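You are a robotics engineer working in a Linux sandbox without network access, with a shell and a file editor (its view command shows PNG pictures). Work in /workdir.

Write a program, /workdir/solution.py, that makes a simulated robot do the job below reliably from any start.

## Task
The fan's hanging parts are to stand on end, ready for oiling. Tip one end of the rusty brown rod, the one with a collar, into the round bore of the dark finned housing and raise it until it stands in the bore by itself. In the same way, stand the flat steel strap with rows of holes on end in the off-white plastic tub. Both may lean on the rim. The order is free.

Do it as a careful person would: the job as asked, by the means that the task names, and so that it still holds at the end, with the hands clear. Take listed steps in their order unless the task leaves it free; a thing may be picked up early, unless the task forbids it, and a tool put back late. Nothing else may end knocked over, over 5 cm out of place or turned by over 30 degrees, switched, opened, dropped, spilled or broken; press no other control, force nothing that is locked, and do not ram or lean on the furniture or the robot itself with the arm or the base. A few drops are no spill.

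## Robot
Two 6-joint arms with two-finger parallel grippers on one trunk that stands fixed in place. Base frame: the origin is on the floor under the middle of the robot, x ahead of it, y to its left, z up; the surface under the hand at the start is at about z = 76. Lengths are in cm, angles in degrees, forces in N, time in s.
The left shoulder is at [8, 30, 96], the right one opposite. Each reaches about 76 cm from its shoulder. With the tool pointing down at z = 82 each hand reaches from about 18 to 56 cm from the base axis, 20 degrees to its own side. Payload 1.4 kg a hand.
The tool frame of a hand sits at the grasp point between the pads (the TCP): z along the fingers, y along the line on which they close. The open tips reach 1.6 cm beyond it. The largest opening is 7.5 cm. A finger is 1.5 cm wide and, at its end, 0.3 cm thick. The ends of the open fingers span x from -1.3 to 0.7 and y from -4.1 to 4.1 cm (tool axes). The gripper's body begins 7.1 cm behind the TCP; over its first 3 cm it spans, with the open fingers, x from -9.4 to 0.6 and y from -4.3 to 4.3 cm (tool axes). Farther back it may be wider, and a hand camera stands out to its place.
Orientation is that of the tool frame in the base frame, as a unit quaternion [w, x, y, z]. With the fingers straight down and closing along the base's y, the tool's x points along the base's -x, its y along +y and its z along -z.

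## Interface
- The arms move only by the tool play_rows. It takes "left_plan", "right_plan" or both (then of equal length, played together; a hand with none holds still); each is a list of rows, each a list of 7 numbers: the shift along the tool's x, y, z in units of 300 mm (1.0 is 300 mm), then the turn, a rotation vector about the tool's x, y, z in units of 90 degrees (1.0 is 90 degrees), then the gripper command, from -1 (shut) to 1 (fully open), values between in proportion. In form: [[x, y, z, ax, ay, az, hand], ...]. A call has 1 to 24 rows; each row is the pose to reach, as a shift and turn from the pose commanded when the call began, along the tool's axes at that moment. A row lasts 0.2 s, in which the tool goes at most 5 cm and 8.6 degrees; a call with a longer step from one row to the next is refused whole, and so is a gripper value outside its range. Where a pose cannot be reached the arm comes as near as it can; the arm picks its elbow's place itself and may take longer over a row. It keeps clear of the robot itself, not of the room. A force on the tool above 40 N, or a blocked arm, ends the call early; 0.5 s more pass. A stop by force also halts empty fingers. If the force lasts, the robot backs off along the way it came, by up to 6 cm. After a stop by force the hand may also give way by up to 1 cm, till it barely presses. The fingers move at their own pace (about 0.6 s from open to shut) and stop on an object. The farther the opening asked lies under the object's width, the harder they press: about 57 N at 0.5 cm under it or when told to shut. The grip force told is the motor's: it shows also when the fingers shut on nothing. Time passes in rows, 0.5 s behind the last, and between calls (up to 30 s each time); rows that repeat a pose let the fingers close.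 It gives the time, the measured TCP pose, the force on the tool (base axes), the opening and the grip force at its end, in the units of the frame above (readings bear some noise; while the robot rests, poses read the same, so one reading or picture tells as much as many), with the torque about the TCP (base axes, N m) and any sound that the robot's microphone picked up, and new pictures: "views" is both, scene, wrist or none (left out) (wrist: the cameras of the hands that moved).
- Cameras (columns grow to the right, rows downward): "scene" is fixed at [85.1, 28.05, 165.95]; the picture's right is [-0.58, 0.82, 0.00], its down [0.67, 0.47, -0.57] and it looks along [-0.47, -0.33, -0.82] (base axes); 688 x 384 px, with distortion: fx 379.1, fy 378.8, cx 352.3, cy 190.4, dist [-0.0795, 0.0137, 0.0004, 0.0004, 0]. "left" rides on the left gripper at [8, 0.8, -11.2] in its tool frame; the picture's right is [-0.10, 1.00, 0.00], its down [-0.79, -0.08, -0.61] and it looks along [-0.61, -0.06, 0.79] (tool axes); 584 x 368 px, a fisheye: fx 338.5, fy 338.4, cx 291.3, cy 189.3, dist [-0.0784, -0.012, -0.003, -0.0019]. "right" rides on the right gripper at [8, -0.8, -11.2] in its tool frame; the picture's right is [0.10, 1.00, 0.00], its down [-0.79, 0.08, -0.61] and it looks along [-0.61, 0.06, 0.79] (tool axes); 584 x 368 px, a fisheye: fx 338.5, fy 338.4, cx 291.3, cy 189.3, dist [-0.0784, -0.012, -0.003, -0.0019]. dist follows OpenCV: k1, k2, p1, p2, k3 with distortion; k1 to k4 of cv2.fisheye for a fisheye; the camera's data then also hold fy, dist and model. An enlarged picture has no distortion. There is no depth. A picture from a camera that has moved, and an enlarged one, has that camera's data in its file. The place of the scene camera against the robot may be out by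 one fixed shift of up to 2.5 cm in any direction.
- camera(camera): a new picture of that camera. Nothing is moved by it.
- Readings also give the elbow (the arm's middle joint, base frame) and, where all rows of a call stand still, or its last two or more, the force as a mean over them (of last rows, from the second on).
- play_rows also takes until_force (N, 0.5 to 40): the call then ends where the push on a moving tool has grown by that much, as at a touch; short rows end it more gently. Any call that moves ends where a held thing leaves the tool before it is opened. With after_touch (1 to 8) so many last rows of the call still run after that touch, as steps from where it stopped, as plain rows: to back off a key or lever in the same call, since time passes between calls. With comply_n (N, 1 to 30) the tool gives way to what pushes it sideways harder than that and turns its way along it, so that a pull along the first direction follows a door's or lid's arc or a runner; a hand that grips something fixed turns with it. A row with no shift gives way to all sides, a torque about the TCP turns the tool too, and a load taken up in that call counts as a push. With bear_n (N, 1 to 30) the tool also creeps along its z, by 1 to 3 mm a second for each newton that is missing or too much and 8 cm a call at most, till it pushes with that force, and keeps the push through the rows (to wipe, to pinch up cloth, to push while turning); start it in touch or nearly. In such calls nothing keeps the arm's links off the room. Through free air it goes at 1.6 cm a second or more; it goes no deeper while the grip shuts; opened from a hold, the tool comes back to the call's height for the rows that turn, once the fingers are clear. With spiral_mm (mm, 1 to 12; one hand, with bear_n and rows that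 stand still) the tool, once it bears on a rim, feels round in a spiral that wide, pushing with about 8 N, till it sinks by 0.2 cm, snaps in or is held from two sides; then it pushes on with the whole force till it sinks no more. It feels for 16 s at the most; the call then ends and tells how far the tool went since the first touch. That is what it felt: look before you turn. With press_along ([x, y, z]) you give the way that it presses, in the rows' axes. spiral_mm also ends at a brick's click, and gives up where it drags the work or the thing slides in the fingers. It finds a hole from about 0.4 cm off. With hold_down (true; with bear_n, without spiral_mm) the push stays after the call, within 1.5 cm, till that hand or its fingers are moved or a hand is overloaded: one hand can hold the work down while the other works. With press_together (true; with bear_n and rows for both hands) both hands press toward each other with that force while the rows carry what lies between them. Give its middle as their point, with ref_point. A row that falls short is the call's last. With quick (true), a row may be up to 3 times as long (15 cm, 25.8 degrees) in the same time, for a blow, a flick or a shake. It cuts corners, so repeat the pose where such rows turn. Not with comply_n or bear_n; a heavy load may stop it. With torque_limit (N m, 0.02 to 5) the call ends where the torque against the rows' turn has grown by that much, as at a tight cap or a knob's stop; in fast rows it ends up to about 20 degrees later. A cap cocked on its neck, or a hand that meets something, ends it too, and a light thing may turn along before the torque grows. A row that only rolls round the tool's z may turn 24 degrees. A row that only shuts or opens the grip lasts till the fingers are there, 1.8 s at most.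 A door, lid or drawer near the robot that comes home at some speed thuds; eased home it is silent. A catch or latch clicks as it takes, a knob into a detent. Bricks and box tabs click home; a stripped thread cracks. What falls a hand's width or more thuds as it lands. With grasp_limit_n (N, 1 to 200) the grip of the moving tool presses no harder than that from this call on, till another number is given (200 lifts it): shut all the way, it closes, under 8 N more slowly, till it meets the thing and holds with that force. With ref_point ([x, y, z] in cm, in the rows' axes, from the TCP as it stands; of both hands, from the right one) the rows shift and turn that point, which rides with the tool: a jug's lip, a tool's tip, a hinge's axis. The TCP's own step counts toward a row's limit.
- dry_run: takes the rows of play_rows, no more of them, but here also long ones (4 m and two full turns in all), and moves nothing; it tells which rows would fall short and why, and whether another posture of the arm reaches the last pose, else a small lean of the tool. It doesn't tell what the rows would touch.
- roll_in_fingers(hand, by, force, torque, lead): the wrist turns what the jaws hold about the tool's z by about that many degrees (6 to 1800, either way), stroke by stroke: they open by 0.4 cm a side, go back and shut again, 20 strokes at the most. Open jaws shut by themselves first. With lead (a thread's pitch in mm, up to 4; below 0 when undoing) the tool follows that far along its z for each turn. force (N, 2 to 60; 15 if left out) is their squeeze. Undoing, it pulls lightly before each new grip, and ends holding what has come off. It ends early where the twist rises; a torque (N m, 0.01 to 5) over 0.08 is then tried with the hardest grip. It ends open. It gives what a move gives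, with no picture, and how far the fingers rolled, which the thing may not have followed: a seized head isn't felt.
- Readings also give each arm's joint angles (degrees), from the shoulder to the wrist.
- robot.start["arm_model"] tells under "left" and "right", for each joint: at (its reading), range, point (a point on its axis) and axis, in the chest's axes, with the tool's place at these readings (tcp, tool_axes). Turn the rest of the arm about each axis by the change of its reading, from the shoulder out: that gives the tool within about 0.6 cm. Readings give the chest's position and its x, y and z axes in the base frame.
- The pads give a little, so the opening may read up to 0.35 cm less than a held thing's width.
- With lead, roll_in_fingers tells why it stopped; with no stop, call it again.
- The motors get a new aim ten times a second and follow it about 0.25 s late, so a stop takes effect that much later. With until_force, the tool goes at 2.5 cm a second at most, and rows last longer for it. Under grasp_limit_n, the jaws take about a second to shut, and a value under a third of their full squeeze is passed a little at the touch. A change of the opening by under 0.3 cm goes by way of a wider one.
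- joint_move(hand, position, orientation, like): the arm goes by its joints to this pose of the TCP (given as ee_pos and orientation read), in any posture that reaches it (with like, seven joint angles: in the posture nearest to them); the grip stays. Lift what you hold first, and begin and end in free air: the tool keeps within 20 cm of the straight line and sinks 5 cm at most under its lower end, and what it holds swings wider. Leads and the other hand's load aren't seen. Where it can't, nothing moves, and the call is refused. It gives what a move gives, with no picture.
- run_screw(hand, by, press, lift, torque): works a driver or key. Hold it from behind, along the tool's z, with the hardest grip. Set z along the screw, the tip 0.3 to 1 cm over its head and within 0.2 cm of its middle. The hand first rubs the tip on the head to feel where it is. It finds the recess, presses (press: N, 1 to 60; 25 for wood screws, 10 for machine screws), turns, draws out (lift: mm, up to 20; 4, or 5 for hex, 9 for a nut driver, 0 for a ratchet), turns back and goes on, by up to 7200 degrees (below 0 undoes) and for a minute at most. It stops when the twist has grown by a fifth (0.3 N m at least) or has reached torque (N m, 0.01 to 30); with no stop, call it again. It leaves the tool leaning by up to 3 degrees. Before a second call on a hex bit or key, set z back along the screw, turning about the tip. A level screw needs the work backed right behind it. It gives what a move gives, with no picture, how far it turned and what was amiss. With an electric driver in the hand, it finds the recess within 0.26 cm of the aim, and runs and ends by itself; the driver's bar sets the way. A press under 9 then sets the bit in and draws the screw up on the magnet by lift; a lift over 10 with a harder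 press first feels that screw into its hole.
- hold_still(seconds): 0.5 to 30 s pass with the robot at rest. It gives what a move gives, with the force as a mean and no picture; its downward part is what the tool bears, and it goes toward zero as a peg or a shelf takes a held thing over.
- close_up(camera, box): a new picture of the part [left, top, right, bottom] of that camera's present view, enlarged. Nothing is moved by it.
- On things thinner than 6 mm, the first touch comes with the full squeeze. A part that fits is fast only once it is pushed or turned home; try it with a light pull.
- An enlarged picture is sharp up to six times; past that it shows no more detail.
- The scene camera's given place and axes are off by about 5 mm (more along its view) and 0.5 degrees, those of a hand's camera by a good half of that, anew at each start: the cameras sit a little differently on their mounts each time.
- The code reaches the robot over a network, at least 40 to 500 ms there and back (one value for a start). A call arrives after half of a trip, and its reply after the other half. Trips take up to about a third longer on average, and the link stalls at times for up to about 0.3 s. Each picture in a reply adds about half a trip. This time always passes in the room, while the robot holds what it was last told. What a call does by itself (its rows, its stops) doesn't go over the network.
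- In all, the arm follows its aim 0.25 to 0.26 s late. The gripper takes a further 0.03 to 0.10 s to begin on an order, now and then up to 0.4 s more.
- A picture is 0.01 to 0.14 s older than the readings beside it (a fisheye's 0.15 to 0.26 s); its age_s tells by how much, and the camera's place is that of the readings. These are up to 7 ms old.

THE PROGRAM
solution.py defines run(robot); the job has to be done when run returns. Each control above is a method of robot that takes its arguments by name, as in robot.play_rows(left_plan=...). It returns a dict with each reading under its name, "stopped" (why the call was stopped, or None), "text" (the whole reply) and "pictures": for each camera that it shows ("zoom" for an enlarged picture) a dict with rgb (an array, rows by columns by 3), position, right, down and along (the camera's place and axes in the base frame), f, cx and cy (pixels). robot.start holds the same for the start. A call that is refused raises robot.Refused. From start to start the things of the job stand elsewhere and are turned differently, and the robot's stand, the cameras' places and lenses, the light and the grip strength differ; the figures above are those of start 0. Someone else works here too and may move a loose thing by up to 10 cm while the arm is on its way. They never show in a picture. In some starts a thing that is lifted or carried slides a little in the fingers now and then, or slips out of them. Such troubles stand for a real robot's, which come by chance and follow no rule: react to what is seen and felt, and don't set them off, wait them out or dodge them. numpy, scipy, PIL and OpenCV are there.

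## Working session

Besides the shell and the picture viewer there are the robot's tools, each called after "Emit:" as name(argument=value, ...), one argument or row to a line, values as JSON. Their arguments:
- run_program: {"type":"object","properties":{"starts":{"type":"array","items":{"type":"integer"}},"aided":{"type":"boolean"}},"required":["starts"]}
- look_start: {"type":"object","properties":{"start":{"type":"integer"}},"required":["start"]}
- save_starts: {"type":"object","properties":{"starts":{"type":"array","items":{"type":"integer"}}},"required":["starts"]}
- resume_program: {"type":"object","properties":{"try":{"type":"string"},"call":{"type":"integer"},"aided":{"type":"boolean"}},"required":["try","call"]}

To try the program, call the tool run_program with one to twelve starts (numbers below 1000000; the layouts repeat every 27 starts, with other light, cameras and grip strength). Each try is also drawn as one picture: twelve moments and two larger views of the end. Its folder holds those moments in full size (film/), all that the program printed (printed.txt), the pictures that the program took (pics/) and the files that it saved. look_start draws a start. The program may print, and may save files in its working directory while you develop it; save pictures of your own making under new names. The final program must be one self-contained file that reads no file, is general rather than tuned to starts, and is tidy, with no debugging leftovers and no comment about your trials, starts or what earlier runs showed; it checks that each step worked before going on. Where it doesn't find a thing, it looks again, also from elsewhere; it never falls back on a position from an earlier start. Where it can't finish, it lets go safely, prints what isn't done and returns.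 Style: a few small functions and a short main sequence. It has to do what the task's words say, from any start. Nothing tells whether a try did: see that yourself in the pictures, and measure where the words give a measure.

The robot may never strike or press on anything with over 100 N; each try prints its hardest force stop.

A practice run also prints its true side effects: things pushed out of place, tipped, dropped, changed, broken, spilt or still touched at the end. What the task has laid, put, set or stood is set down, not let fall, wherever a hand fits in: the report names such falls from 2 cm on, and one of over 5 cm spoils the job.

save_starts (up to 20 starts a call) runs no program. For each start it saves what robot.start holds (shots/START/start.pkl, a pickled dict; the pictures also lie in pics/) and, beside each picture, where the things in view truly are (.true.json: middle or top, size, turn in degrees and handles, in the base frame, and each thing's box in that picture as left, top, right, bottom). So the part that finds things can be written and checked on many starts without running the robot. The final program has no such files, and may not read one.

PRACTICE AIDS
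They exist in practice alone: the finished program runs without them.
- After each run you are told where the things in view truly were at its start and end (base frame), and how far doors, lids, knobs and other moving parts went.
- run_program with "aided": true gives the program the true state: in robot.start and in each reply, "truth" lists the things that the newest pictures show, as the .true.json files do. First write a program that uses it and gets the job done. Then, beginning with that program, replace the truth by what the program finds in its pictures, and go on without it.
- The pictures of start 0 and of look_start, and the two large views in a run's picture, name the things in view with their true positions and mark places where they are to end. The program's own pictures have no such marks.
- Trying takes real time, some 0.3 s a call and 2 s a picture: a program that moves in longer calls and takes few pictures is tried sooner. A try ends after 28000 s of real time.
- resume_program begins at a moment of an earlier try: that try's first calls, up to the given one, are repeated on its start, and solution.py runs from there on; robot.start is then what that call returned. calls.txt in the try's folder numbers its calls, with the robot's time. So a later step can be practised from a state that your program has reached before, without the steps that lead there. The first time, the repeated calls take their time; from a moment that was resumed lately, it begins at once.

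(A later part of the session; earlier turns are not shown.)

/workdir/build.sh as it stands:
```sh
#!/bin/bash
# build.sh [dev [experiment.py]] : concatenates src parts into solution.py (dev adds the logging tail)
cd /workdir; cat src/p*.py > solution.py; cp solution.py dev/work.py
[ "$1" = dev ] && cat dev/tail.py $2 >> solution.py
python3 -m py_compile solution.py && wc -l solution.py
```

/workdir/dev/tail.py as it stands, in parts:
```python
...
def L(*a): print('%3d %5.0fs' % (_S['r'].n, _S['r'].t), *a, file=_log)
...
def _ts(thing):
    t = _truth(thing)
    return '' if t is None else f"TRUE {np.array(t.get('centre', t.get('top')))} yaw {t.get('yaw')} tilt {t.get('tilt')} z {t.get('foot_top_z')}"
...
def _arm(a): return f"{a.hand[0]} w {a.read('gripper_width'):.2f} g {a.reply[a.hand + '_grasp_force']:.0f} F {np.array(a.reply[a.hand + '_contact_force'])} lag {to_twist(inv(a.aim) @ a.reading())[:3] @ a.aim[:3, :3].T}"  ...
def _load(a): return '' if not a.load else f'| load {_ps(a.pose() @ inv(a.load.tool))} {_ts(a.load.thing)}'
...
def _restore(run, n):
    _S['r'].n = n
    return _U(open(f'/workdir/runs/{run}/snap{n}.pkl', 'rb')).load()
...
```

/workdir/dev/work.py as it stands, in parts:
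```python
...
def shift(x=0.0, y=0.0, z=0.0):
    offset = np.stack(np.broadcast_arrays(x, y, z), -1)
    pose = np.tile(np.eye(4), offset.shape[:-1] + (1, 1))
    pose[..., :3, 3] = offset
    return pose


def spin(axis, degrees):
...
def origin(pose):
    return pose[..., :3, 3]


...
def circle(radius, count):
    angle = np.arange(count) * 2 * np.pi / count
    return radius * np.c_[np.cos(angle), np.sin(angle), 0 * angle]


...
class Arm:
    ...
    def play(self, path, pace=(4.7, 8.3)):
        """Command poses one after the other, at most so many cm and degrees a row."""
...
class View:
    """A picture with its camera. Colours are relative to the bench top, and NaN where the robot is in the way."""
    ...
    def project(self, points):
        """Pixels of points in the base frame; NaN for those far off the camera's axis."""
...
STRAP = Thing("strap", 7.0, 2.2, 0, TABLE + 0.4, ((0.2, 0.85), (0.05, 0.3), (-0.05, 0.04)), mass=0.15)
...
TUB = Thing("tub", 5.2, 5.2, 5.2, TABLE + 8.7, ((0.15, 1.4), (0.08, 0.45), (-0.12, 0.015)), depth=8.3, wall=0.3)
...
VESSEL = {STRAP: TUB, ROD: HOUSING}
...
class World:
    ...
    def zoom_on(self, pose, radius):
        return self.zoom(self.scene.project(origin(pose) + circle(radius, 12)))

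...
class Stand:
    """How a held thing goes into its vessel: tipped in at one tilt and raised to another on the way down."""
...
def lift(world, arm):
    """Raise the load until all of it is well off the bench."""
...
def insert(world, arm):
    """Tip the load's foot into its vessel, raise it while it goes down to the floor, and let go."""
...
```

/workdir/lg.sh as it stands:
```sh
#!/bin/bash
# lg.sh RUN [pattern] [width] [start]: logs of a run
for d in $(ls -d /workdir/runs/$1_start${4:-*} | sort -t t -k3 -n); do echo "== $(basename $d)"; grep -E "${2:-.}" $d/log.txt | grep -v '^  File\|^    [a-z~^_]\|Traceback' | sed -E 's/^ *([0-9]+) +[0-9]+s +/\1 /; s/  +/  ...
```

Emit:
run_program(
  starts=[0,5],
  aided=true,
)

```text
start 0: the program ran to its end; ended at 581 s after 224 calls; force stops 0; side effects: none; picture: runs/023_start0/film.png
truly, at the start (base frame, cm): short rusty down-rod middle [19.7, -5.8, 77.5], turned -103.0 degrees; bore of the finned housing top [77.0, 1.5, 75.9], turned 90.0 degrees; slotted strap middle [40.5, 18.0, 76.2], turned 23.0 degrees; plastic tub middle [50.7, -31.4, 80.3], turned -108.0 degrees; grey fan top cover middle [50.8, 42.2, 83.3], turned 130.0 degrees; grey fan stator middle [50.8, 42.2, 85.3], turned 130.0 degrees; grey fan bottom cover middle [50.8, 42.2, 79.4], turned 130.0 degrees; notebook middle [54.0, 45.9, 76.8], turned 50.0 degrees; combination pliers middle [60.1, 36.4, 76.7], turned -144.0 degrees; parts tray middle [50.0, -10.0, 77.2], turned 90.0 degrees; combination pliers handle middle [62.0, 35.7, 76.7], turned to 0.0 degrees (shut 0.0, open 32.0); hexagonal pot middle [69.3, 26.5, 78.0], turned 96.0 degrees; short screwdriver middle [67.4, 35.2, 77.0], turned -128.0 degrees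; pin punch middle [66.0, 45.0, 76.4], turned -137.0 degrees; rewound fan stator middle [60.0, -55.0, 83.7], turned 160.0 degrees; rewound fan bottom cover middle [60.0, -55.0, 77.8], turned 160.0 degrees
truly, at the end (base frame, cm): short rusty down-rod middle [73.5, 3.3, 89.9], turned 148.0 degrees; bore of the finned housing top [77.0, 1.5, 75.9], turned 90.0 degrees; slotted strap middle [50.3, -30.8, 81.6], turned -135.0 degrees; plastic tub middle [51.2, -31.7, 80.3], turned -107.0 degrees; oil can middle [45.5, -69.0, 85.3], turned 110.0 degrees
truly, parts that move: combination pliers handle turns from 0 (shut) to 32 (open) degrees: 0 at the start, 0 to 0 on the way, 0 at the end; tare key slides from 0 (shut) to 2 (open) mm: -0 at the start, -0 to -0 on the way, -0 at the end
solution.py:1205: RuntimeWarning: invalid value encountered in divide
  _wrap(_G, 'standing', lambda out, v, th, p: (L(f'  STANDING {out} {_ts(th)} {_ts(VESSEL[th])}'), _pk.dump(([(x.camera, x.picture, x.pose, np.isnan(x.colour[..., 0]), np.nanmedian(x.picture['rgb'] / x.colour, (0, 1))) for x in v], th.name, p), open(f"stand{_S['r'].n}.pkl", 'wb'))))

start 5: the program ran to its end; ended at 692 s after 285 calls; force stops 0; side effects: none; picture: runs/023_start5/film.png
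truly, at the start (base frame, cm): short rusty down-rod middle [24.2, 8.7, 77.4], turned 142.0 degrees; bore of the finned housing top [77.0, 11.5, 75.9], turned 90.0 degrees; slotted strap middle [43.4, 28.8, 76.2], turned 24.0 degrees; plastic tub middle [43.3, -23.3, 80.3], turned -32.0 degrees; grey fan top cover middle [50.8, 52.2, 83.3], turned 130.0 degrees; grey fan stator middle [50.8, 52.2, 85.3], turned 130.0 degrees; grey fan bottom cover middle [50.8, 52.2, 79.4], turned 130.0 degrees; rewound fan stator middle [60.0, -45.0, 83.7], turned 160.0 degrees; rewound fan bottom cover middle [60.0, -45.0, 77.8], turned 160.0 degrees; oil can middle [45.5, -59.0, 85.3], turned 110.0 degrees; combination pliers handle middle [62.0, 45.7, 76.7], turned to 0.0 degrees (shut 0.0, open 32.0); combination pliers middle [60.1, 46.4, 76.7], turned -144.0 degrees; notebook middle [54.0, 55.9, 76.8], turned 50.0 degrees; thin screwdriver middle [67.1, 27.6, 76.6], turned -143.0 degrees; hexagonal pot middle [69.3, 36.5, 78.0], turned 96.0 degrees; parts tray middle [50.0, 0.0, 77.2], turned 90.0 degrees
truly, at the end (base frame, cm): short rusty down-rod middle [73.2, 10.2, 90.0], turned -166.0 degrees; slotted strap middle [43.7, -23.9, 81.6], turned 35.0 degrees; plastic tub middle [42.9, -22.8, 80.3], turned -30.0 degrees; oil can middle [45.5, -59.0, 85.3], turned 110.0 degrees
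truly, parts that move: combination pliers handle turns from 0 (shut) to 32 (open) degrees: 0 at the start, 0 to 0 on the way, 0 at the end; tare key slides from 0 (shut) to 2 (open) mm: -0 at the start, -0 to -0 on the way, -0 at the end
solution.py:1205: RuntimeWarning: invalid value encountered in divide
  _wrap(_G, 'standing', lambda out, v, th, p: (L(f'  STANDING {out} {_ts(th)} {_ts(VESSEL[th])}'), _pk.dump(([(x.camera, x.picture, x.pose, np.isnan(x.colour[..., 0]), np.nanmedian(x.picture['rgb'] / x.colour, (0, 1))) for x in v], th.name, p), open(f"stand{_S['r'].n}.pkl", 'wb'))))
the left hand does not hold the rod
stopped in row 1 (left hand): the held thing left the tool; the commanded pose is now the measured one
```

```bash
cd /workdir; ./lg.sh 023 . 200
```

```text
== 023_start0
38 find strap 0.80
38 find tub 0.83
38 find rod 0.82
38 find housing 0.64
38 SURVEY (58s) rss 311 errors {'left': array([-0.7, -0.1, 0.7, -0.2, 0.4, -1.9]), 'right': array([-0.5, -0.6, 1.6, -0. , 0.6, -4.2])}
39 strap [40.3 17.9 76.4] hd -67 tilt -0 TRUE [40.5 18. 76.2] yaw 23.0 tilt 0 z [76.0, 76.4]
40 tub [50.1 -31.3 84.7] hd 0 tilt -0 TRUE [50.7 -31.4 80.3] yaw -108.0 tilt 0 z [76.0, 84.7]
41 rod [19.4 -5.7 77.4] hd 78 tilt -0 TRUE [19.7 -5.8 77.5] yaw -103.0 tilt 1 z [75.5, 79.5]
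42 housing [76.5 1.3 89.5] hd 0 tilt -0 TRUE [77. 1.5 75.9] yaw 90.0 tilt None z None
42 PLAN strap take 0.7 l turn0 off4.7 side-0 pitch22 STAND (1s)
47 look strap 0.74 moved 0.1 [40.4 17.9 76.4] hd -67 tilt -0 matches 287 TRUE [40.5 18. 76.2] yaw 23.0 tilt 0 z [76.0, 76.4]
51 look strap 0.73 moved 0.1 [40.5 17.9 76.4] hd -67 tilt -0 matches 301 TRUE [40.5 18. 76.2] yaw 23.0 tilt 0 z [76.0, 76.4]
60 trace 2.9/0.4/4 2.4/0.3/4 1.8/0.2/3 1.7/0.5/7 1.6/0.9/12 1.6/1.4/18 1.6/1.8/24
60 sink -> -0.4 l w 7.02 g 0 F [-4.3 10.8 20.8] lag [0.1 0.6 1.8] 
62 grip l w 4.33 g 57 F [-1. 2. 8.1] lag [0.5 -0.2 1.1]
64 swung strap -0.6
65 lifted l w 4.33 g 56 F [0.2 0.2 -3.7] lag [-0.7 0.2 -0.8] q4 0.4/0.4 | load [40.1 17.6 85.1] hd -67 tilt 1 TRUE [40.1 17.9 84.9] yaw 23.0 tilt 3 z [84.3, 85.5]
70 look tub 0.83 moved 0.1 [50.1 -31.3 84.7] hd 0 tilt -0 TRUE [50.7 -31.4 80.3] yaw -108.0 tilt 0 z [76.0, 84.7]
71 swung strap -4.3
71 HOVER face136 lean0 tilt24/11 cost 0.9 l w 4.33 g 57 F [-3.5 5.7 -1.5] lag [-0.2 0.4 -2.2] q4 3.7/2.1
75 before sink l w 4.33 g 57 F [-1.4 3.8 -2.8] lag [-0.1 0.2 -1.2] q4 1.9/2.1 | load [48.1 -29.4 96.2] hd -45 tilt 66 TRUE [48.7 -29.1 95.4] yaw -133.0 tilt 115 z [88.9, 101.9]
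92 trace 12.7/-1.1/9 12.7/-0.7/9 12.6/-0.2/5 12.6/0.3/9 12.6/0.8/8 12.5/1.2/8 12.6/1.7/3
93 sink -> 0.7 l w 4.33 g 56 F [-1.8 1. 2.3] lag [-0.1 -0.6 1.7] q4 -1.3/1.9 | load [49.6 -30.9 84. ] hd -46 tilt 78 TRUE [50.1 -30.6 83.3] yaw -134.0 tilt 102 z [76.4, 90.2]
97 released l w 6.82 g 0 F [4.4 -6. -2.8] lag [0. -0.1 -0.8] TRUE [50.3 -30.8 81.6] yaw -135.0 tilt 133 z [76.4, 86.9]
104 STANDING True TRUE [50.3 -30.8 81.6] yaw -135.0 tilt 133 z [76.4, 86.9] TRUE [51.2 -31.7 80.3] yaw -107.0 tilt 0 z [76.0, 84.7]
104 PLAN rod take 2.4 r turn180 off3 side-18 pitch0 SLIDE -> [25.8 -3.8 77.4] hd 83 tilt -0 (7s)
112 look rod 0.81 moved 0.1 [19.4 -5.7 77.4] hd 78 tilt -0 matches 316 TRUE [19.7 -5.8 77.5] yaw -103.0 tilt 1 z [75.5, 79.5]
117 look rod 0.82 moved 0.1 [19.4 -5.7 77.4] hd 78 tilt -0 matches 226 TRUE [19.7 -5.8 77.5] yaw -103.0 tilt 1 z [75.5, 79.5]
124 trace 4.5/0.4/3 3.5/0.5/1 2.9/0.4/2 2.5/0.5/2 2.4/0.8/5 2.3/1.2/7 2.3/1.7/10
124 sink -> 0.4 r w 5.34 g 0 F [0.6 -1. 9.5] lag [1. 0.6 1.7] 
126 grip r w 2.22 g 57 F [1.3 -0.6 7.4] lag [0.7 0.6 1.3]
135 released r w 5.40 g 0 F [-1.2 0.9 -2.7] lag [-0.4 -0.1 -0.6] TRUE [25.6 -4.2 77.3] yaw -97.0 tilt 30 z [74.9, 79.7]
135 PLAN rod take 0.0 l turn0 off3 side-0 pitch0 STAND (4s)
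143 look rod 0.89 moved 0.7 [25.4 -4.4 77.4] hd 83 tilt -0 matches 165 TRUE [25.6 -4.2 77.3] yaw -97.0 tilt 30 z [74.9, 79.7]
148 look rod 0.89 moved 0.1 [25.4 -4.3 77.4] hd 83 tilt -0 matches 146 TRUE [25.6 -4.2 77.3] yaw -97.0 tilt 30 z [74.9, 79.7]
155 trace 4.5/0.5/6 3.6/0.7/3 2.2/0.6/4 1.7/0.5/4 1.5/0.9/9 1.5/1.4/6 1.5/1.9/8
155 sink -> -0.1 l w 5.45 g 0 F [-1.8 2.7 7.7] lag [-0.3 0.4 1.9] 
157 grip l w 2.25 g 57 F [-0.3 0.3 7. ] lag [-0.2 0.2 1.9]
159 swung rod -1.8
160 lifted l w 2.20 g 57 F [0.5 1.1 -7.6] lag [-0.2 -0.1 -2.1] q4 -2.5/-1.6 | load [25.6 -5. 84.3] hd 83 tilt -0 TRUE [25.8 -5.1 84. ] yaw -97.0 tilt 23 z [81.8, 86.3]
165 look housing 0.39 moved None [76.5 1.3 89.5] hd 0 tilt -0 TRUE [77. 1.5 75.9] yaw 90.0 tilt None z None
166 swung rod -3.5
171 look housing 0.64 moved 0.1 [76.4 1.2 89.5] hd 0 tilt -0 matches 181 TRUE [77. 1.5 75.9] yaw 90.0 tilt None z None
175 look housing 0.39 moved None [76.4 1.2 89.5] hd 0 tilt -0 TRUE [77. 1.5 75.9] yaw 90.0 tilt None z None
176 swung rod -3.7
176 HOVER face158 lean0 tilt22/9 cost 0.4 l w 2.20 g 57 F [-6.5 3. -4.6] lag [1.1 -0.6 -5.2] q4 6.0/6.4
178 before sink l w 2.20 g 57 F [-4.8 1.7 -2. ] lag [1. -0.7 -4.9] q4 6.0/6.4 | load [71.2 3.3 108.9] hd -23 tilt 68 TRUE [71.5 2.9 108.9] yaw 157.0 tilt 110 z [94.0, 123.7]
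209 trace 17.8/-1.2/6 17.8/-0.7/8 17.8/-0.2/1 17.7/0.3/9 17.8/0.8/8 17.7/1.2/5 17.7/1.7/9
210 sink -> 0.0 l w 2.20 g 57 F [-7.8 3.8 3.7] lag [0.1 -0.4 1.7] q4 -0.1/6.4 | load [75. 1.6 91.1] hd -22 tilt 80 TRUE [75.5 1.7 91.2] yaw 156.0 tilt 99 z [75.9, 106.5]
214 released l w 4.82 g 0 F [5. -2. -2.3] lag [0.1 0. -1. ] TRUE [73.5 3.3 89.9] yaw 148.0 tilt 116 z [75.6, 104.2]
222 STANDING True TRUE [73.5 3.3 89.9] yaw 148.0 tilt 116 z [75.6, 104.2] TRUE [77. 1.5 75.9] yaw 90.0 tilt None z None
224 END rss 463 MB
== 023_start5
37 find strap 0.78
37 find tub 0.84
37 find rod 0.75
37 find housing 0.61
37 SURVEY (51s) rss 300 errors {'left': array([0.1, -0.2, 0.6, 1. , -0.6, 4.1]), 'right': array([0.5, -0.7, 0.7, -0. , -1.1, -2.4])}
38 strap [43. 28.4 76.4] hd -66 tilt -0 TRUE [43.4 28.8 76.2] yaw 24.0 tilt 0 z [76.0, 76.4]
39 tub [43. -23.2 84.7] hd 0 tilt -0 TRUE [43.3 -23.3 80.3] yaw -32.0 tilt 0 z [76.0, 84.7]
40 rod [23.4 9.1 77.4] hd -38 tilt -0 TRUE [24.2 8.7 77.4] yaw 142.0 tilt 1 z [75.4, 79.5]
41 housing [76.4 11.3 89.5] hd 0 tilt -0 TRUE [77. 11.5 75.9] yaw 90.0 tilt None z None
41 PLAN strap take 0.0 l turn180 off4.7 side-0 pitch0 STAND (2s)
46 look strap 0.74 moved 0.3 [43.1 28.5 76.4] hd -67 tilt -0 matches 280 TRUE [43.4 28.8 76.2] yaw 24.0 tilt 0 z [76.0, 76.4]
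51 look strap 0.71 moved 0.2 [43. 28.6 76.4] hd -67 tilt -0 matches 266 TRUE [43.4 28.8 76.2] yaw 24.0 tilt 0 z [76.0, 76.4]
59 trace 3.2/0.4/4 2.6/0.3/5 2.2/0.4/1 1.8/0.6/2 1.8/1.0/5 1.8/1.5/8 1.8/2.0/11
59 sink -> 0.2 l w 6.97 g 0 F [5.7 -1.9 9.7] lag [0.7 -0.3 2. ] 
61 grip l w 4.33 g 59 F [0.7 -1. 9.5] lag [0.6 -0.2 2. ]
63 swung strap -0.6
64 lifted l w 4.33 g 58 F [3.3 -0.8 -3.6] lag [-0.3 -0.1 -1.1] q4 -0.9/-0.4 | load [42.8 28.7 84.5] hd 113 tilt -1 TRUE [43.2 28.9 84. ] yaw 24.0 tilt 2 z [83.6, 84.4]
68 look tub 0.84 moved 0.1 [43.1 -23.1 84.7] hd 0 tilt -0 TRUE [43.3 -23.3 80.3] yaw -32.0 tilt 0 z [76.0, 84.7]
69 swung strap 3.8
69 HOVER face125 lean180 tilt11/11 cost 0.6 l w 4.32 g 57 F [-0.7 0.5 0. ] lag [-0. 0.4 -1. ] q4 3.3/1.8
71 before sink l w 4.32 g 57 F [1.7 -1.2 1.7] lag [0. 0.4 -1.1] q4 2.9/1.8 | load [43.9 -24.3 96.6] hd 124 tilt 79 TRUE [44.5 -24.3 94.9] yaw 35.0 tilt 81 z [88.0, 101.9]
86 trace 14.2/-1.2/1 13.5/-0.7/3 13.5/-0.2/3 13.4/0.3/6 13.4/0.8/3 13.4/1.2/5 13.4/1.7/4
87 sink -> 1.6 l w 4.33 g 58 F [-1.9 2.7 1.9] lag [0.1 -0.4 1.7] q4 -1.4/1.8 | load [43.7 -24. 84.8] hd 125 tilt 80 TRUE [44.2 -24.1 83.3] yaw 34.0 tilt 82 z [76.4, 90.3]
91 released l w 6.78 g 0 F [3.5 -3.9 -2.4] lag [-0. -0.1 -0.7] TRUE [43.7 -23.9 81.6] yaw 35.0 tilt 46 z [76.4, 86.8]
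98 STANDING True TRUE [43.7 -23.9 81.6] yaw 35.0 tilt 46 z [76.4, 86.8] TRUE [42.9 -22.8 80.3] yaw -30.0 tilt 0 z [76.0, 84.7]
98 PLAN rod take 0.0 l turn180 off1 side-0 pitch0 SLIDE -> [28. 17.7 77.4] hd -87 tilt -0 (9s)
102 look rod 0.73 moved 1.0 [24.2 8.4 77.4] hd -38 tilt -0 matches 326 TRUE [24.2 8.7 77.4] yaw 142.0 tilt 1 z [75.4, 79.5]
107 look rod 0.70 moved 0.1 [24.3 8.3 77.4] hd -38 tilt -0 matches 314 TRUE [24.2 8.7 77.4] yaw 142.0 tilt 1 z [75.4, 79.5]
115 trace 3.3/0.3/2 2.8/0.3/3 2.3/0.3/3 1.8/0.2/3 1.7/0.7/6 1.7/1.2/10 1.7/1.6/13
115 sink -> 0.1 l w 5.39 g 0 F [0.1 0.8 13. ] lag [0.3 -0.2 1.6] 
117 grip l w 2.33 g 59 F [-1.9 2.1 11.4] lag [0.3 -0.3 1.5]
133 released l w 5.38 g 0 F [-0.4 0.8 -3.4] lag [-0.2 0.2 -0.6] TRUE [29.1 17.5 77.3] yaw 93.0 tilt 30 z [74.9, 79.7]
133 PLAN rod take 0.0 l turn0 off1 side-0 pitch12 STAND (5s)
138 look rod 0.89 moved 0.8 [28.8 17.5 77.4] hd -87 tilt -0 matches 311 TRUE [29.1 17.5 77.3] yaw 93.0 tilt 30 z [74.9, 79.7]
143 look rod 0.81 moved 0.1 [28.7 17.4 77.4] hd -87 tilt -0 matches 271 TRUE [29.1 17.5 77.3] yaw 93.0 tilt 30 z [74.9, 79.7]
150 trace 4.7/0.3/3 3.5/0.2/2 2.9/0.2/3 2.5/0.2/2 2.0/0.2/2 1.9/0.5/10 1.8/1.0/20
150 sink -> 0.0 l w 5.36 g 0 F [-6.4 6.3 17.9] lag [0.1 0.2 1. ] 
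152 grip l w 2.26 g 59 F [-2.2 4.2 11.8] lag [0.2 0. 0.7]
153 PRINT the left hand does not hold the rod
154 STOPPED play_rows stopped in row 1 (left hand): the held thing left the tool
155 PRINT stopped in row 1 (left hand): the held thing left the tool
159 released l w 4.98 g 0 F [-1.1 -0.8 -3.6] lag [-0.1 -0.1 -0.4] TRUE [28.5 18.7 77.3] yaw 93.0 tilt 30 z [74.9, 79.7]
194 find rod 0.86
194 find housing 0.67
194 SURVEY (48s) rss 483 errors {'left': array([0.1, -0.3, 0.6, 1.1, -0.7, 4. ]), 'right': array([0.4, -0.6, 0.4, 0.2, -1. , -2.3])}
195 tub [43.1 -23.1 84.7] hd 0 tilt -0 TRUE [42.9 -22.8 80.3] yaw -30.0 tilt 0 z [76.0, 84.7]
196 rod [28.3 18.4 77.4] hd -87 tilt -0 TRUE [28.5 18.7 77.3] yaw 93.0 tilt 30 z [74.9, 79.7]
197 housing [76.4 11.6 89.5] hd 0 tilt -0 TRUE [77. 11.5 75.9] yaw 90.0 tilt None z None
197 PLAN rod take 0.0 l turn0 off3 side-0 pitch0 STAND (4s)
201 look rod 0.88 moved 0.3 [28.3 18.7 77.4] hd -87 tilt -0 matches 219 TRUE [28.5 18.7 77.3] yaw 93.0 tilt 30 z [74.9, 79.7]
205 look rod 0.83 moved 0.1 [28.2 18.8 77.4] hd -87 tilt -0 matches 262 TRUE [28.5 18.7 77.3] yaw 93.0 tilt 30 z [74.9, 79.7]
213 trace 3.1/0.1/3 2.6/0.1/3 2.1/0.1/2 1.9/0.4/7 1.9/0.8/14 1.8/1.3/20 1.7/1.7/28
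213 sink -> 0.1 l w 5.32 g 0 F [-5.9 6. 27. ] lag [0.4 0. 1.7] 
215 grip l w 2.26 g 59 F [-4. 3.1 13.4] lag [0.2 -0.1 0.9]
217 swung rod 0.9
218 lifted l w 2.20 g 59 F [0.7 1. -8.8] lag [-0.9 0.6 -1.1] q4 -0.1/0.1 | load [27.6 19.3 86.5] hd -87 tilt 2 TRUE [27.9 19.3 85.9] yaw 92.0 tilt 26 z [83.0, 88.7]
223 look housing 0.40 moved None [76.4 11.6 89.5] hd 0 tilt -0 TRUE [77. 11.5 75.9] yaw 90.0 tilt None z None
224 swung rod 2.0
229 look housing 0.64 moved 0.2 [76.6 11.5 89.5] hd 0 tilt -0 matches 178 TRUE [77. 11.5 75.9] yaw 90.0 tilt None z None
233 look housing 0.36 moved None [76.6 11.5 89.5] hd 0 tilt -0 TRUE [77. 11.5 75.9] yaw 90.0 tilt None z None
234 swung rod 2.0
234 HOVER face165 lean45 tilt9/9 cost 0.2 l w 2.20 g 59 F [1.1 -0.4 -3.2] lag [0.7 -0.5 -5.8] q4 6.3/6.4
237 before sink l w 2.20 g 59 F [1.9 -0.4 -4.2] lag [0.6 -0.5 -5.5] q4 6.3/6.4 | load [74.6 10.3 109.4] hd 30 tilt 81 TRUE [75. 9.6 108.9] yaw -151.0 tilt 98 z [93.6, 124.2]
268 trace 18.2/-1.2/5 18.1/-0.7/2 18.1/-0.2/1 18.1/0.2/1 18.1/0.8/1 18.0/1.2/3 18.0/1.6/9
269 sink -> 0.3 l w 2.20 g 59 F [-7.7 3.2 2.6] lag [0.1 -0.3 1.6] q4 -0.7/6.4 | load [75.3 10.7 91.4] hd 28 tilt 81 TRUE [75.9 10.2 91.2] yaw -154.0 tilt 99 z [75.9, 106.5]
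273 released l w 4.81 g 0 F [4.4 -1.9 -3.9] lag [0.1 -0.1 -0.9] TRUE [73.2 10.2 90. ] yaw -166.0 tilt 119 z [75.8, 104.1]
283 STANDING True TRUE [73.2 10.2 90. ] yaw -166.0 tilt 119 z [75.8, 104.1] 
285 END rss 483 MB
```

View /workdir/runs/023_start5/film.png

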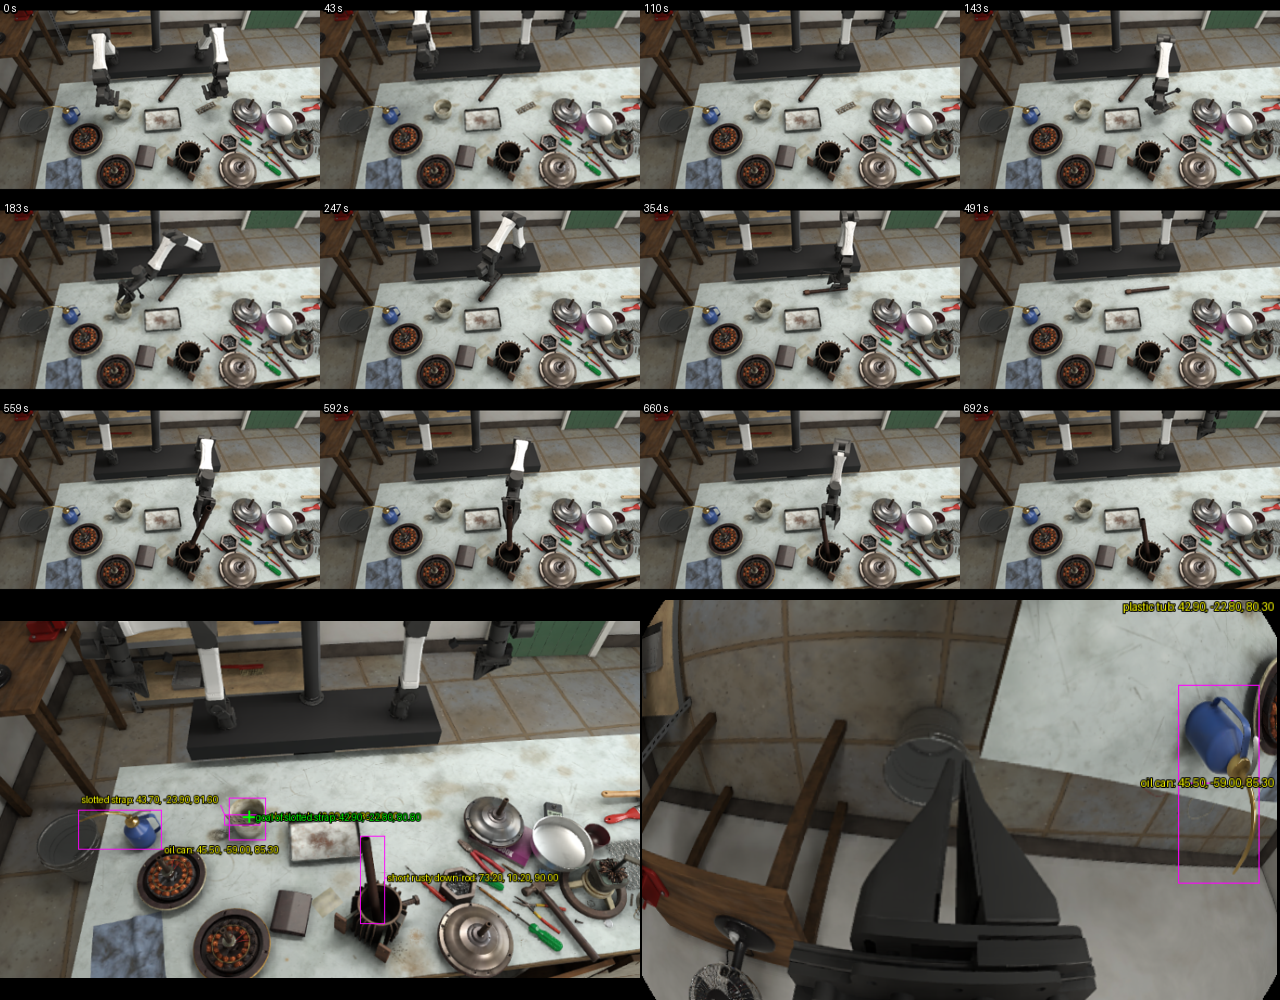

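```bash
cd /workdir/runs/023_start5; ls; sed -n 148,160p calls.txt | cut -c1-250; ls film pics | head -60 | tr '\n' ' '
```

```text
calls.txt
film
film.png
held217.pkl
held224.pkl
held234.pkl
held63.pkl
held69.pkl
log.txt
pics
printed.txt
snap117.pkl
snap152.pkl
snap194.pkl
snap215.pkl
snap37.pkl
snap61.pkl
solution.py
stand283.pkl
stand98.pkl
world1.pkl
world2.pkl
148 359.8 s play_rows
149 361.0 s play_rows
150 362.1 s play_rows
151 363.3 s play_rows
152 365.8 s play_rows
153 368.6 s play_rows
154 369.7 s play_rows
155 370.8 s joint_move
156 371.9 s play_rows
157 374.6 s play_rows
158 376.7 s play_rows
159 377.1 s camera
160 382.6 s play_rows
film: 00_0s.png 01_43s.png 02_110s.png 03_143s.png 04_183s.png 05_247s.png 06_354s.png 07_491s.png 08_559s.png 09_592s.png 10_660s.png 11_692s.png  pics: 000_left.json 000_left.png 000_right.json 000_right.png 000_scene.json 000_scene.png 005_left.json 005_left.png 007_left.json 007_left.png 010_left.json 010_left.png 016_left.json 016_left.png 019_left.json 019_left.png 021_left.json 021_left.png 024_right.json 024_right.png 026_right.json 026_right.png 029_right.json 029_right.png 035_right.json 035_right.png 038_right.json 038_right.png 040_right.json 040_right.png 041_zoom.json 041_zoom.png 043_zoom.json 043_zoom.png 044_zoom.json 044_zoom.png 045_zoom.json 045_zoom.png 046_zoom.json 046_zoom.png 047_zoom.json 047_zoom.png 048_zoom.json 048_zoom.png 049_scene.json 
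```

```bash
cd /workdir; cat dev/e1.py; cat > dev/e1.py <<'EOF'
def _run(robot):
    w, a, g = _restore('023_start5', 152)
    L('start', _arm(a), _load(a))
    base = a.aim
    for z in (0.7, 1.4, 2.1, 2.8, 3.5, 4.5, 6, 8, 10, 12):
        try:
            a.play([shift(z=z) @ base])
        except Trouble as t:
            L(t)
        L(z, _arm(a), _load(a))
        if z in (0.7, 2.8): robot.close_up(camera='left', box=[200, 110, 390, 260])
EOF
./build.sh dev dev/e1.py
```

```text
def _run(robot):
    a = Arm(robot, 'right')
    q0 = a.angles()
    for q in [[0, 50, e, 20, 0, 0] for e in (40, 30, 25, 20, 17, 15)] + [[0, 10, 70, 20, 0, 0][:k] + [v] + [0, 10, 70, 20, 0, 0][k + 1:] for k, vs in ((3, (86, 88, 89.5, -86, -88)), (4, (80, 86, 88, -88)), (5, (116, 118, 119.5))) for v in vs]:
        path = forward('right', np.linspace(q0, q, 13)[1:])
        rows = [[*to_twist(inv(a.aim) @ p) / np.repeat([30, 90], 3), 1] for p in path]
        L(q, robot.dry_run(right_plan=np.array(rows).tolist())['text'][:220].replace('\n', ' '))
1246 solution.py
```

Emit:
resume_program(
  try="023_start5",
  call=152,
  aided=true,
)

```text
start 5: the program ran to its end; ended at 383 s after 24 calls; force stops 0; side effects: none; picture: runs/024_start5/film.png
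truly, at the start (base frame, cm): short rusty down-rod middle [24.2, 8.7, 77.4], turned 142.0 degrees; bore of the finned housing top [77.0, 11.5, 75.9], turned 90.0 degrees; slotted strap middle [43.4, 28.8, 76.2], turned 24.0 degrees; plastic tub middle [43.3, -23.3, 80.3], turned -32.0 degrees; grey fan top cover middle [50.8, 52.2, 83.3], turned 130.0 degrees; grey fan stator middle [50.8, 52.2, 85.3], turned 130.0 degrees; grey fan bottom cover middle [50.8, 52.2, 79.4], turned 130.0 degrees; rewound fan stator middle [60.0, -45.0, 83.7], turned 160.0 degrees; rewound fan bottom cover middle [60.0, -45.0, 77.8], turned 160.0 degrees; oil can middle [45.5, -59.0, 85.3], turned 110.0 degrees; combination pliers handle middle [62.0, 45.7, 76.7], turned to 0.0 degrees (shut 0.0, open 32.0); combination pliers middle [60.1, 46.4, 76.7], turned -144.0 degrees; notebook middle [54.0, 55.9, 76.8], turned 50.0 degrees; thin screwdriver middle [67.1, 27.6, 76.6], turned -143.0 degrees; hexagonal pot middle [69.3, 36.5, 78.0], turned 96.0 degrees; parts tray middle [50.0, 0.0, 77.2], turned 90.0 degrees
truly, at the end (base frame, cm): short rusty down-rod middle [28.1, 18.8, 77.3], turned 94.0 degrees; bore of the finned housing top [77.0, 11.5, 75.9], turned 90.0 degrees; slotted strap middle [43.9, -23.7, 81.6], turned 40.0 degrees; plastic tub middle [43.0, -22.8, 80.3], turned -30.0 degrees; parts tray middle [50.0, 0.0, 77.2], turned 90.0 degrees; grey fan top cover middle [50.8, 52.2, 83.3], turned 130.0 degrees; grey fan stator middle [50.8, 52.2, 85.3], turned 130.0 degrees; grey fan bottom cover middle [50.8, 52.2, 79.4], turned 130.0 degrees; oil can middle [45.5, -59.0, 85.3], turned 110.0 degrees; thin screwdriver middle [67.1, 27.6, 76.6], turned -143.0 degrees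; combination pliers handle middle [62.0, 45.7, 76.7], turned to 0.0 degrees (shut 0.0, open 32.0); combination pliers middle [60.1, 46.4, 76.7], turned -144.0 degrees
truly, parts that move: combination pliers handle turns from 0 (shut) to 32 (open) degrees: 0 at the start, 0 to 0 on the way, 0 at the end; tare key slides from 0 (shut) to 2 (open) mm: -0 at the start, -0 to -0 on the way, -0 at the end
```

```bash
cd /workdir; ./lg.sh 024 . 220; ls runs/024_start5/pics | grep zoom
```

```text
== 024_start5
153 start l w 2.26 g 59 F [-2.2 4.2 11.8] lag [0.2 0. 0.7] q4 2.0/0.5 | load [28.8 17.4 77.4] hd -87 tilt -0 TRUE [29.1 17.6 77.4] yaw 92.0 tilt 24 z [75.0, 79.7]
155 0.7 l w 2.22 g 59 F [1.4 1.5 0.5] lag [0.2 -0.1 0.1] q4 -0.3/0.6 | load [28.9 17.3 77.5] hd -87 tilt -1 TRUE [29.1 17.6 77.4] yaw 92.0 tilt 24 z [75.0, 79.7]
158 1.4 l w 2.22 g 59 F [3.3 0.1 -6.7] lag [-0.1 0.1 -0.6] q4 -1.0/0.5 | load [28.5 17.4 77.6] hd -87 tilt -0 TRUE [28.7 17.7 77.5] yaw 92.0 tilt 25 z [75.3, 79.7]
160 2.1 l w 2.22 g 59 F [0.7 1.8 -7.9] lag [-0.5 0.4 -0.8] q4 -0.5/0.4 | load [28.1 17.8 78. ] hd -87 tilt 1 TRUE [28.3 18.1 77.9] yaw 92.0 tilt 25 z [75.3, 80.4]
162 2.8 l w 2.22 g 58 F [3.9 0.1 -8.1] lag [-0.9 0.7 -1. ] q4 -0.1/0.3 | load [27.6 18. 78.5] hd -87 tilt 2 TRUE [27.9 18.4 78.4] yaw 92.0 tilt 26 z [75.7, 81.1]
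165 3.5 l w 2.22 g 59 F [0.5 0.1 -7.8] lag [-1. 0.7 -1. ] q4 -0.1/0.3 | load [27.6 18. 79.2] hd -87 tilt 2 TRUE [27.8 18.3 79. ] yaw 92.0 tilt 26 z [76.3, 81.8]
167 4.5 l w 2.22 g 59 F [-0.7 2.1 -8.3] lag [-1. 0.7 -1. ] q4 -0.2/0.3 | load [27.6 18. 80.2] hd -87 tilt 2 TRUE [27.8 18.3 80. ] yaw 92.0 tilt 26 z [77.3, 82.8]
169 6 l w 2.22 g 59 F [-0.1 1.4 -7. ] lag [-1. 0.7 -1.1] q4 -0.3/0.3 | load [27.6 18. 81.7] hd -87 tilt 2 TRUE [27.8 18.3 81.5] yaw 92.0 tilt 26 z [78.7, 84.3]
171 8 l w 2.22 g 59 F [-1.5 0.7 -5.6] lag [-0.9 0.7 -1. ] q4 -0.1/0.3 | load [27.7 18. 83.7] hd -87 tilt 2 TRUE [27.9 18.3 83.5] yaw 92.0 tilt 26 z [80.8, 86.3]
173 10 l w 2.28 g 0 F [0.3 1.4 -2. ] lag [-0.3 0.4 -0.5] q4 -0.3/0.5 | load [28.3 17.7 86.3] hd -87 tilt 1 TRUE [28. 18.8 77.3] yaw 94.0 tilt 29 z [74.9, 79.7]
174 STOPPED play_rows stopped in row 1 (left hand): the held thing left the tool
175 stopped in row 1 (left hand): the held thing left the tool
176 12 l w 0.00 g 32 F [-0.5 -0.1 -0.9] lag [0. -0. 0.] q4 0.0/0.5 | load [28.4 17.7 86.4] hd -87 tilt 1 TRUE [28.1 18.8 77.3] yaw 94.0 tilt 30 z [74.9, 79.7]
176 END rss 135 MB
187_zoom.json
187_zoom.png
194_zoom.json
194_zoom.png
```

```bash
cd /workdir
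cat dev/off.py; ls runs/*/stand*.pkl; cat > dev/s2.py <<'EOF'
import pickle, glob, sys, cv2, numpy as np
sys.path.insert(0, '/workdir/dev')
import work as W
def load(f):
    vs, name, place = pickle.load(open(f, 'rb'))
    out = []
    for cam, pic, pose, hid, scale in vs:
        v = W.View.__new__(W.View); v.camera, v.picture, v.pose, v.q = cam, pic, pose, None
        v.colour = pic['rgb'].astype(np.float32) / np.float32(scale); v.colour[hid] = np.nan
        out.append(v)
    return out, getattr(W, name.upper()), place
def crop(v, place, r, size=300, lines=()):
    px = v.project(W.origin(place) + np.r_[W.circle(r, 12), W.circle(r, 12) + (0, 0, r * .9), W.circle(r*.6, 12) - (0, 0, r * .8)])
    c = np.nanmean(px, 0); h = np.nanmax(np.abs(px - c))
    M = np.array([[size / 2 / h, 0, size / 2 - c[0] * size / 2 / h], [0, size / 2 / h, size / 2 - c[1] * size / 2 / h]])
    im = cv2.warpAffine(v.picture['rgb'], M, (size, size), flags=cv2.INTER_CUBIC)
    for l in lines:
        for p in v.project(l):
            if np.isfinite(p[0]): cv2.circle(im, tuple(np.int32(M @ [*p, 1])), 1, (0, 255, 0), -1)
    return im
if __name__ == '__main__':
    rows = []
    for f in sys.argv[1:]:
        vs, th, place = load(f)
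        ims = [crop(v, place, th.half_length + 3, 260) for v in vs]
        rows.append(np.hstack(ims + [0 * ims[0]] * (3 - len(ims))))
    if len(rows) % 2: rows.append(0 * rows[0])
    cv2.imwrite('/workdir/pics/s2.png', np.vstack([np.hstack(rows[i:i + 2]) for i in range(0, len(rows), 2)])[..., ::-1])
EOF
./build.sh; python3 dev/s2.py runs/02[23]*/stand*.pkl
```

```text
"""offline helpers"""
import sys,pickle,time,glob,json,warnings
import numpy as np, cv2
np.set_printoptions(suppress=True,linewidth=200,precision=2)
import lib
src=''.join(open(f).read() for f in sorted(glob.glob('/workdir/src/p*.py')))
open('/workdir/dev/work.py','w').write(src)
import work as W
from work import *
def rq(hand,r):
    T=shift(*r[hand+'_ee_pos']);T[:3,:3]=Rotation.from_quat(r[hand+'_orientation'],scalar_first=True).as_matrix()
    return inverse(hand,T)[0]
class FA:
    def __init__(s,hand,r): s.hand,s.r=hand,r
    def angles(s): return rq(s.hand,s.r)
    def read(s,n): return s.r[s.hand+'_'+n]
def arms_of(r): return {h:FA(h,r) for h in SIDE}
def truths(s):
    T=lib.load(s%27)[1];out={}
    for n,t in T.items():
        for k,key in dict(rod='down-rod',strap='strap',tub='plastic tub',housing='bore').items():
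            if key in n: out[k]=t
    return out
def old_dump(s):
    D=pickle.load(open(f'/workdir/runs/009_start{s}/data.pkl','rb'))
    return [View('scene',t,arms_of(D['scene'])) for t in D['tiles']]+[View(h,r['pictures'][h],arms_of(r)) for r in D['views'] for h in SIDE]
def u8(c,g=200): 
    o=np.clip(np.nan_to_num(c)*g,0,255).astype(np.uint8);o[np.isnan(c[...,0])]=(0,0,120);return o
def sheet(ims,cols,name,scale=1):
    h=max(i.shape[0] for i in ims);w=max(i.shape[1] for i in ims);rows=-(-len(ims)//cols)
    S=np.zeros((rows*h,cols*w,3),np.uint8)
    for k,i in enumerate(ims):
        if i.ndim==2: i=np.dstack([i]*3)
        S[k//cols*h:k//cols*h+i.shape[0],k%cols*w:k%cols*w+i.shape[1]]=i
    if scale!=1: S=cv2.resize(S,None,fx=scale,fy=scale,interpolation=cv2.INTER_AREA if scale<1 else cv2.INTER_LINEAR)
    lib.save(name,S)
runs/022_start0/stand102.pkl
runs/022_start1/stand151.pkl
runs/022_start4/stand143.pkl
runs/022_start5/stand95.pkl
runs/023_start0/stand104.pkl
runs/023_start0/stand222.pkl
runs/023_start5/stand283.pkl
runs/023_start5/stand98.pkl
1145 solution.py
```

View /workdir/pics/s2.png

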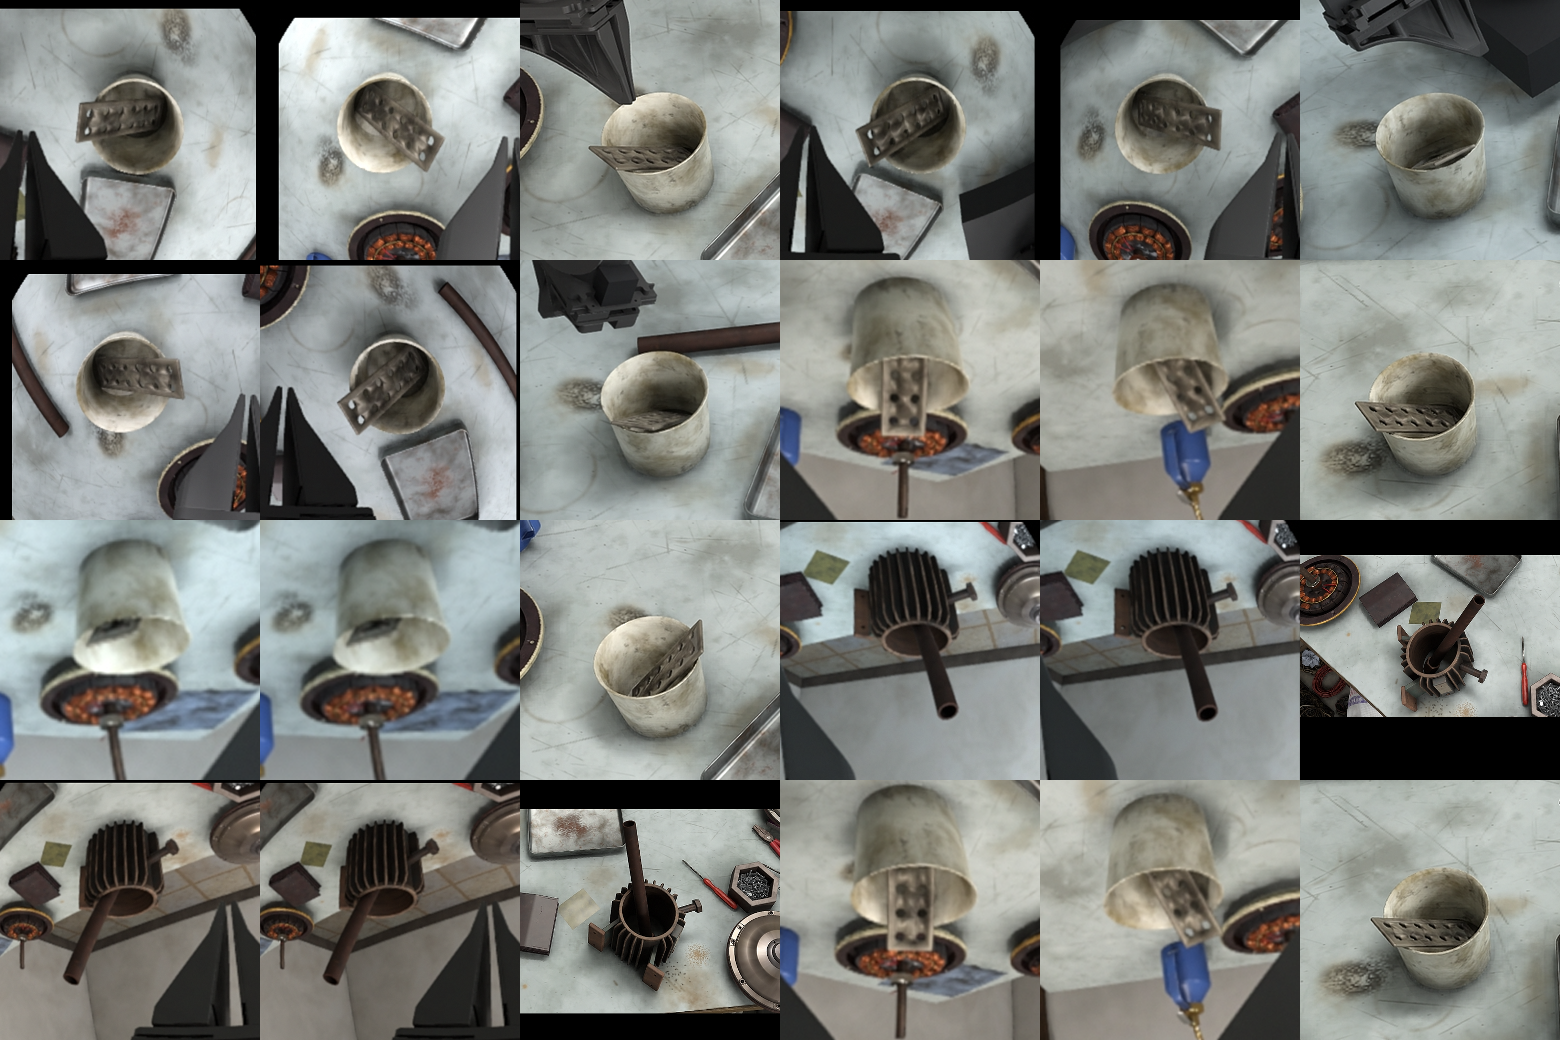

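```bash
cd /workdir; grep -h "released.*yaw" runs/02[23]*/log.txt | grep "z \[76.4" | sed 's/.*TRUE//' ; cat > dev/e1.py <<'EOF'
ASIDE, TILT = 1.5, 18
def _pose(self, vessel, height):
    depth = VESSEL[self.thing].depth
    share = np.clip(height / (depth + 1), 0, 1)
    aside = ASIDE * (1 - share)
    foot = shift(*origin(vessel)) @ spin("z", self.leaning) @ shift(x=aside, z=height - depth)
    lean = spin("y", TILT + (self.entry_tilt - TILT) * share**2)
    return foot @ lean @ spin("z", self.facing - self.leaning) @ spin("y", 90) @ shift(x=-self.thing.half_length)
Stand.pose = _pose
def _run(robot):
    w, a, g = _restore('023_start0', 62)
    lift(w, a)
    insert(w, a)
    L(_ts(TUB))
    robot.hold_still(seconds=20)
    L(_ts(STRAP), _ts(TUB))
    w.zoom_on(w.places[TUB], 12)
EOF
./build.sh dev dev/e1.py
```

```text
 [ 51.8 -31.5  81.6] yaw 85.0 tilt 46 z [76.4, 86.8]
 [ 18.8 -56.7  81.6] yaw -98.0 tilt 46 z [76.4, 86.8]
 [ 50.6 -32.   81.6] yaw 93.0 tilt 47 z [76.4, 86.9]
 [ 44.3 -25.5  81.6] yaw -147.0 tilt 46 z [76.4, 86.8]
 [ 50.3 -30.8  81.6] yaw -135.0 tilt 133 z [76.4, 86.9]
 [ 43.7 -23.9  81.6] yaw 35.0 tilt 46 z [76.4, 86.8]
1252 solution.py
```

Emit:
resume_program(
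  try="023_start0",
  call=62,
  aided=true,
)

```text
start 0: the program ran to its end; ended at 242 s after 43 calls; force stops 0; side effects: none; picture: runs/025_start0/film.png
truly, at the start (base frame, cm): short rusty down-rod middle [19.7, -5.8, 77.5], turned -103.0 degrees; bore of the finned housing top [77.0, 1.5, 75.9], turned 90.0 degrees; slotted strap middle [40.5, 18.0, 76.2], turned 23.0 degrees; plastic tub middle [50.7, -31.4, 80.3], turned -108.0 degrees; grey fan top cover middle [50.8, 42.2, 83.3], turned 130.0 degrees; grey fan stator middle [50.8, 42.2, 85.3], turned 130.0 degrees; grey fan bottom cover middle [50.8, 42.2, 79.4], turned 130.0 degrees; notebook middle [54.0, 45.9, 76.8], turned 50.0 degrees; combination pliers middle [60.1, 36.4, 76.7], turned -144.0 degrees; parts tray middle [50.0, -10.0, 77.2], turned 90.0 degrees; combination pliers handle middle [62.0, 35.7, 76.7], turned to 0.0 degrees (shut 0.0, open 32.0); hexagonal pot middle [69.3, 26.5, 78.0], turned 96.0 degrees; short screwdriver middle [67.4, 35.2, 77.0], turned -128.0 degrees; pin punch middle [66.0, 45.0, 76.4], turned -137.0 degrees; rewound fan stator middle [60.0, -55.0, 83.7], turned 160.0 degrees; rewound fan bottom cover middle [60.0, -55.0, 77.8], turned 160.0 degrees
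truly, at the end (base frame, cm): short rusty down-rod middle [19.7, -5.8, 77.5], turned -103.0 degrees; bore of the finned housing top [77.0, 1.5, 75.9], turned 90.0 degrees; slotted strap middle [50.2, -30.3, 81.6], turned -146.0 degrees; plastic tub middle [51.0, -31.4, 80.3], turned -108.0 degrees; parts tray middle [50.0, -10.0, 77.2], turned 90.0 degrees; slot insulating paper middle [70.0, -11.2, 76.0]; leather wallet middle [72.8, -21.2, 77.4], turned 76.0 degrees; rewound fan stator middle [60.0, -55.0, 83.7], turned 160.0 degrees; rewound fan bottom cover middle [60.0, -55.0, 77.8], turned 160.0 degrees; oil can middle [45.5, -69.0, 85.3], turned 110.0 degrees
truly, parts that move: combination pliers handle turns from 0 (shut) to 32 (open) degrees: 0 at the start, 0 to 0 on the way, 0 at the end; tare key slides from 0 (shut) to 2 (open) mm: -0 at the start, -0 to -0 on the way, -0 at the end
```

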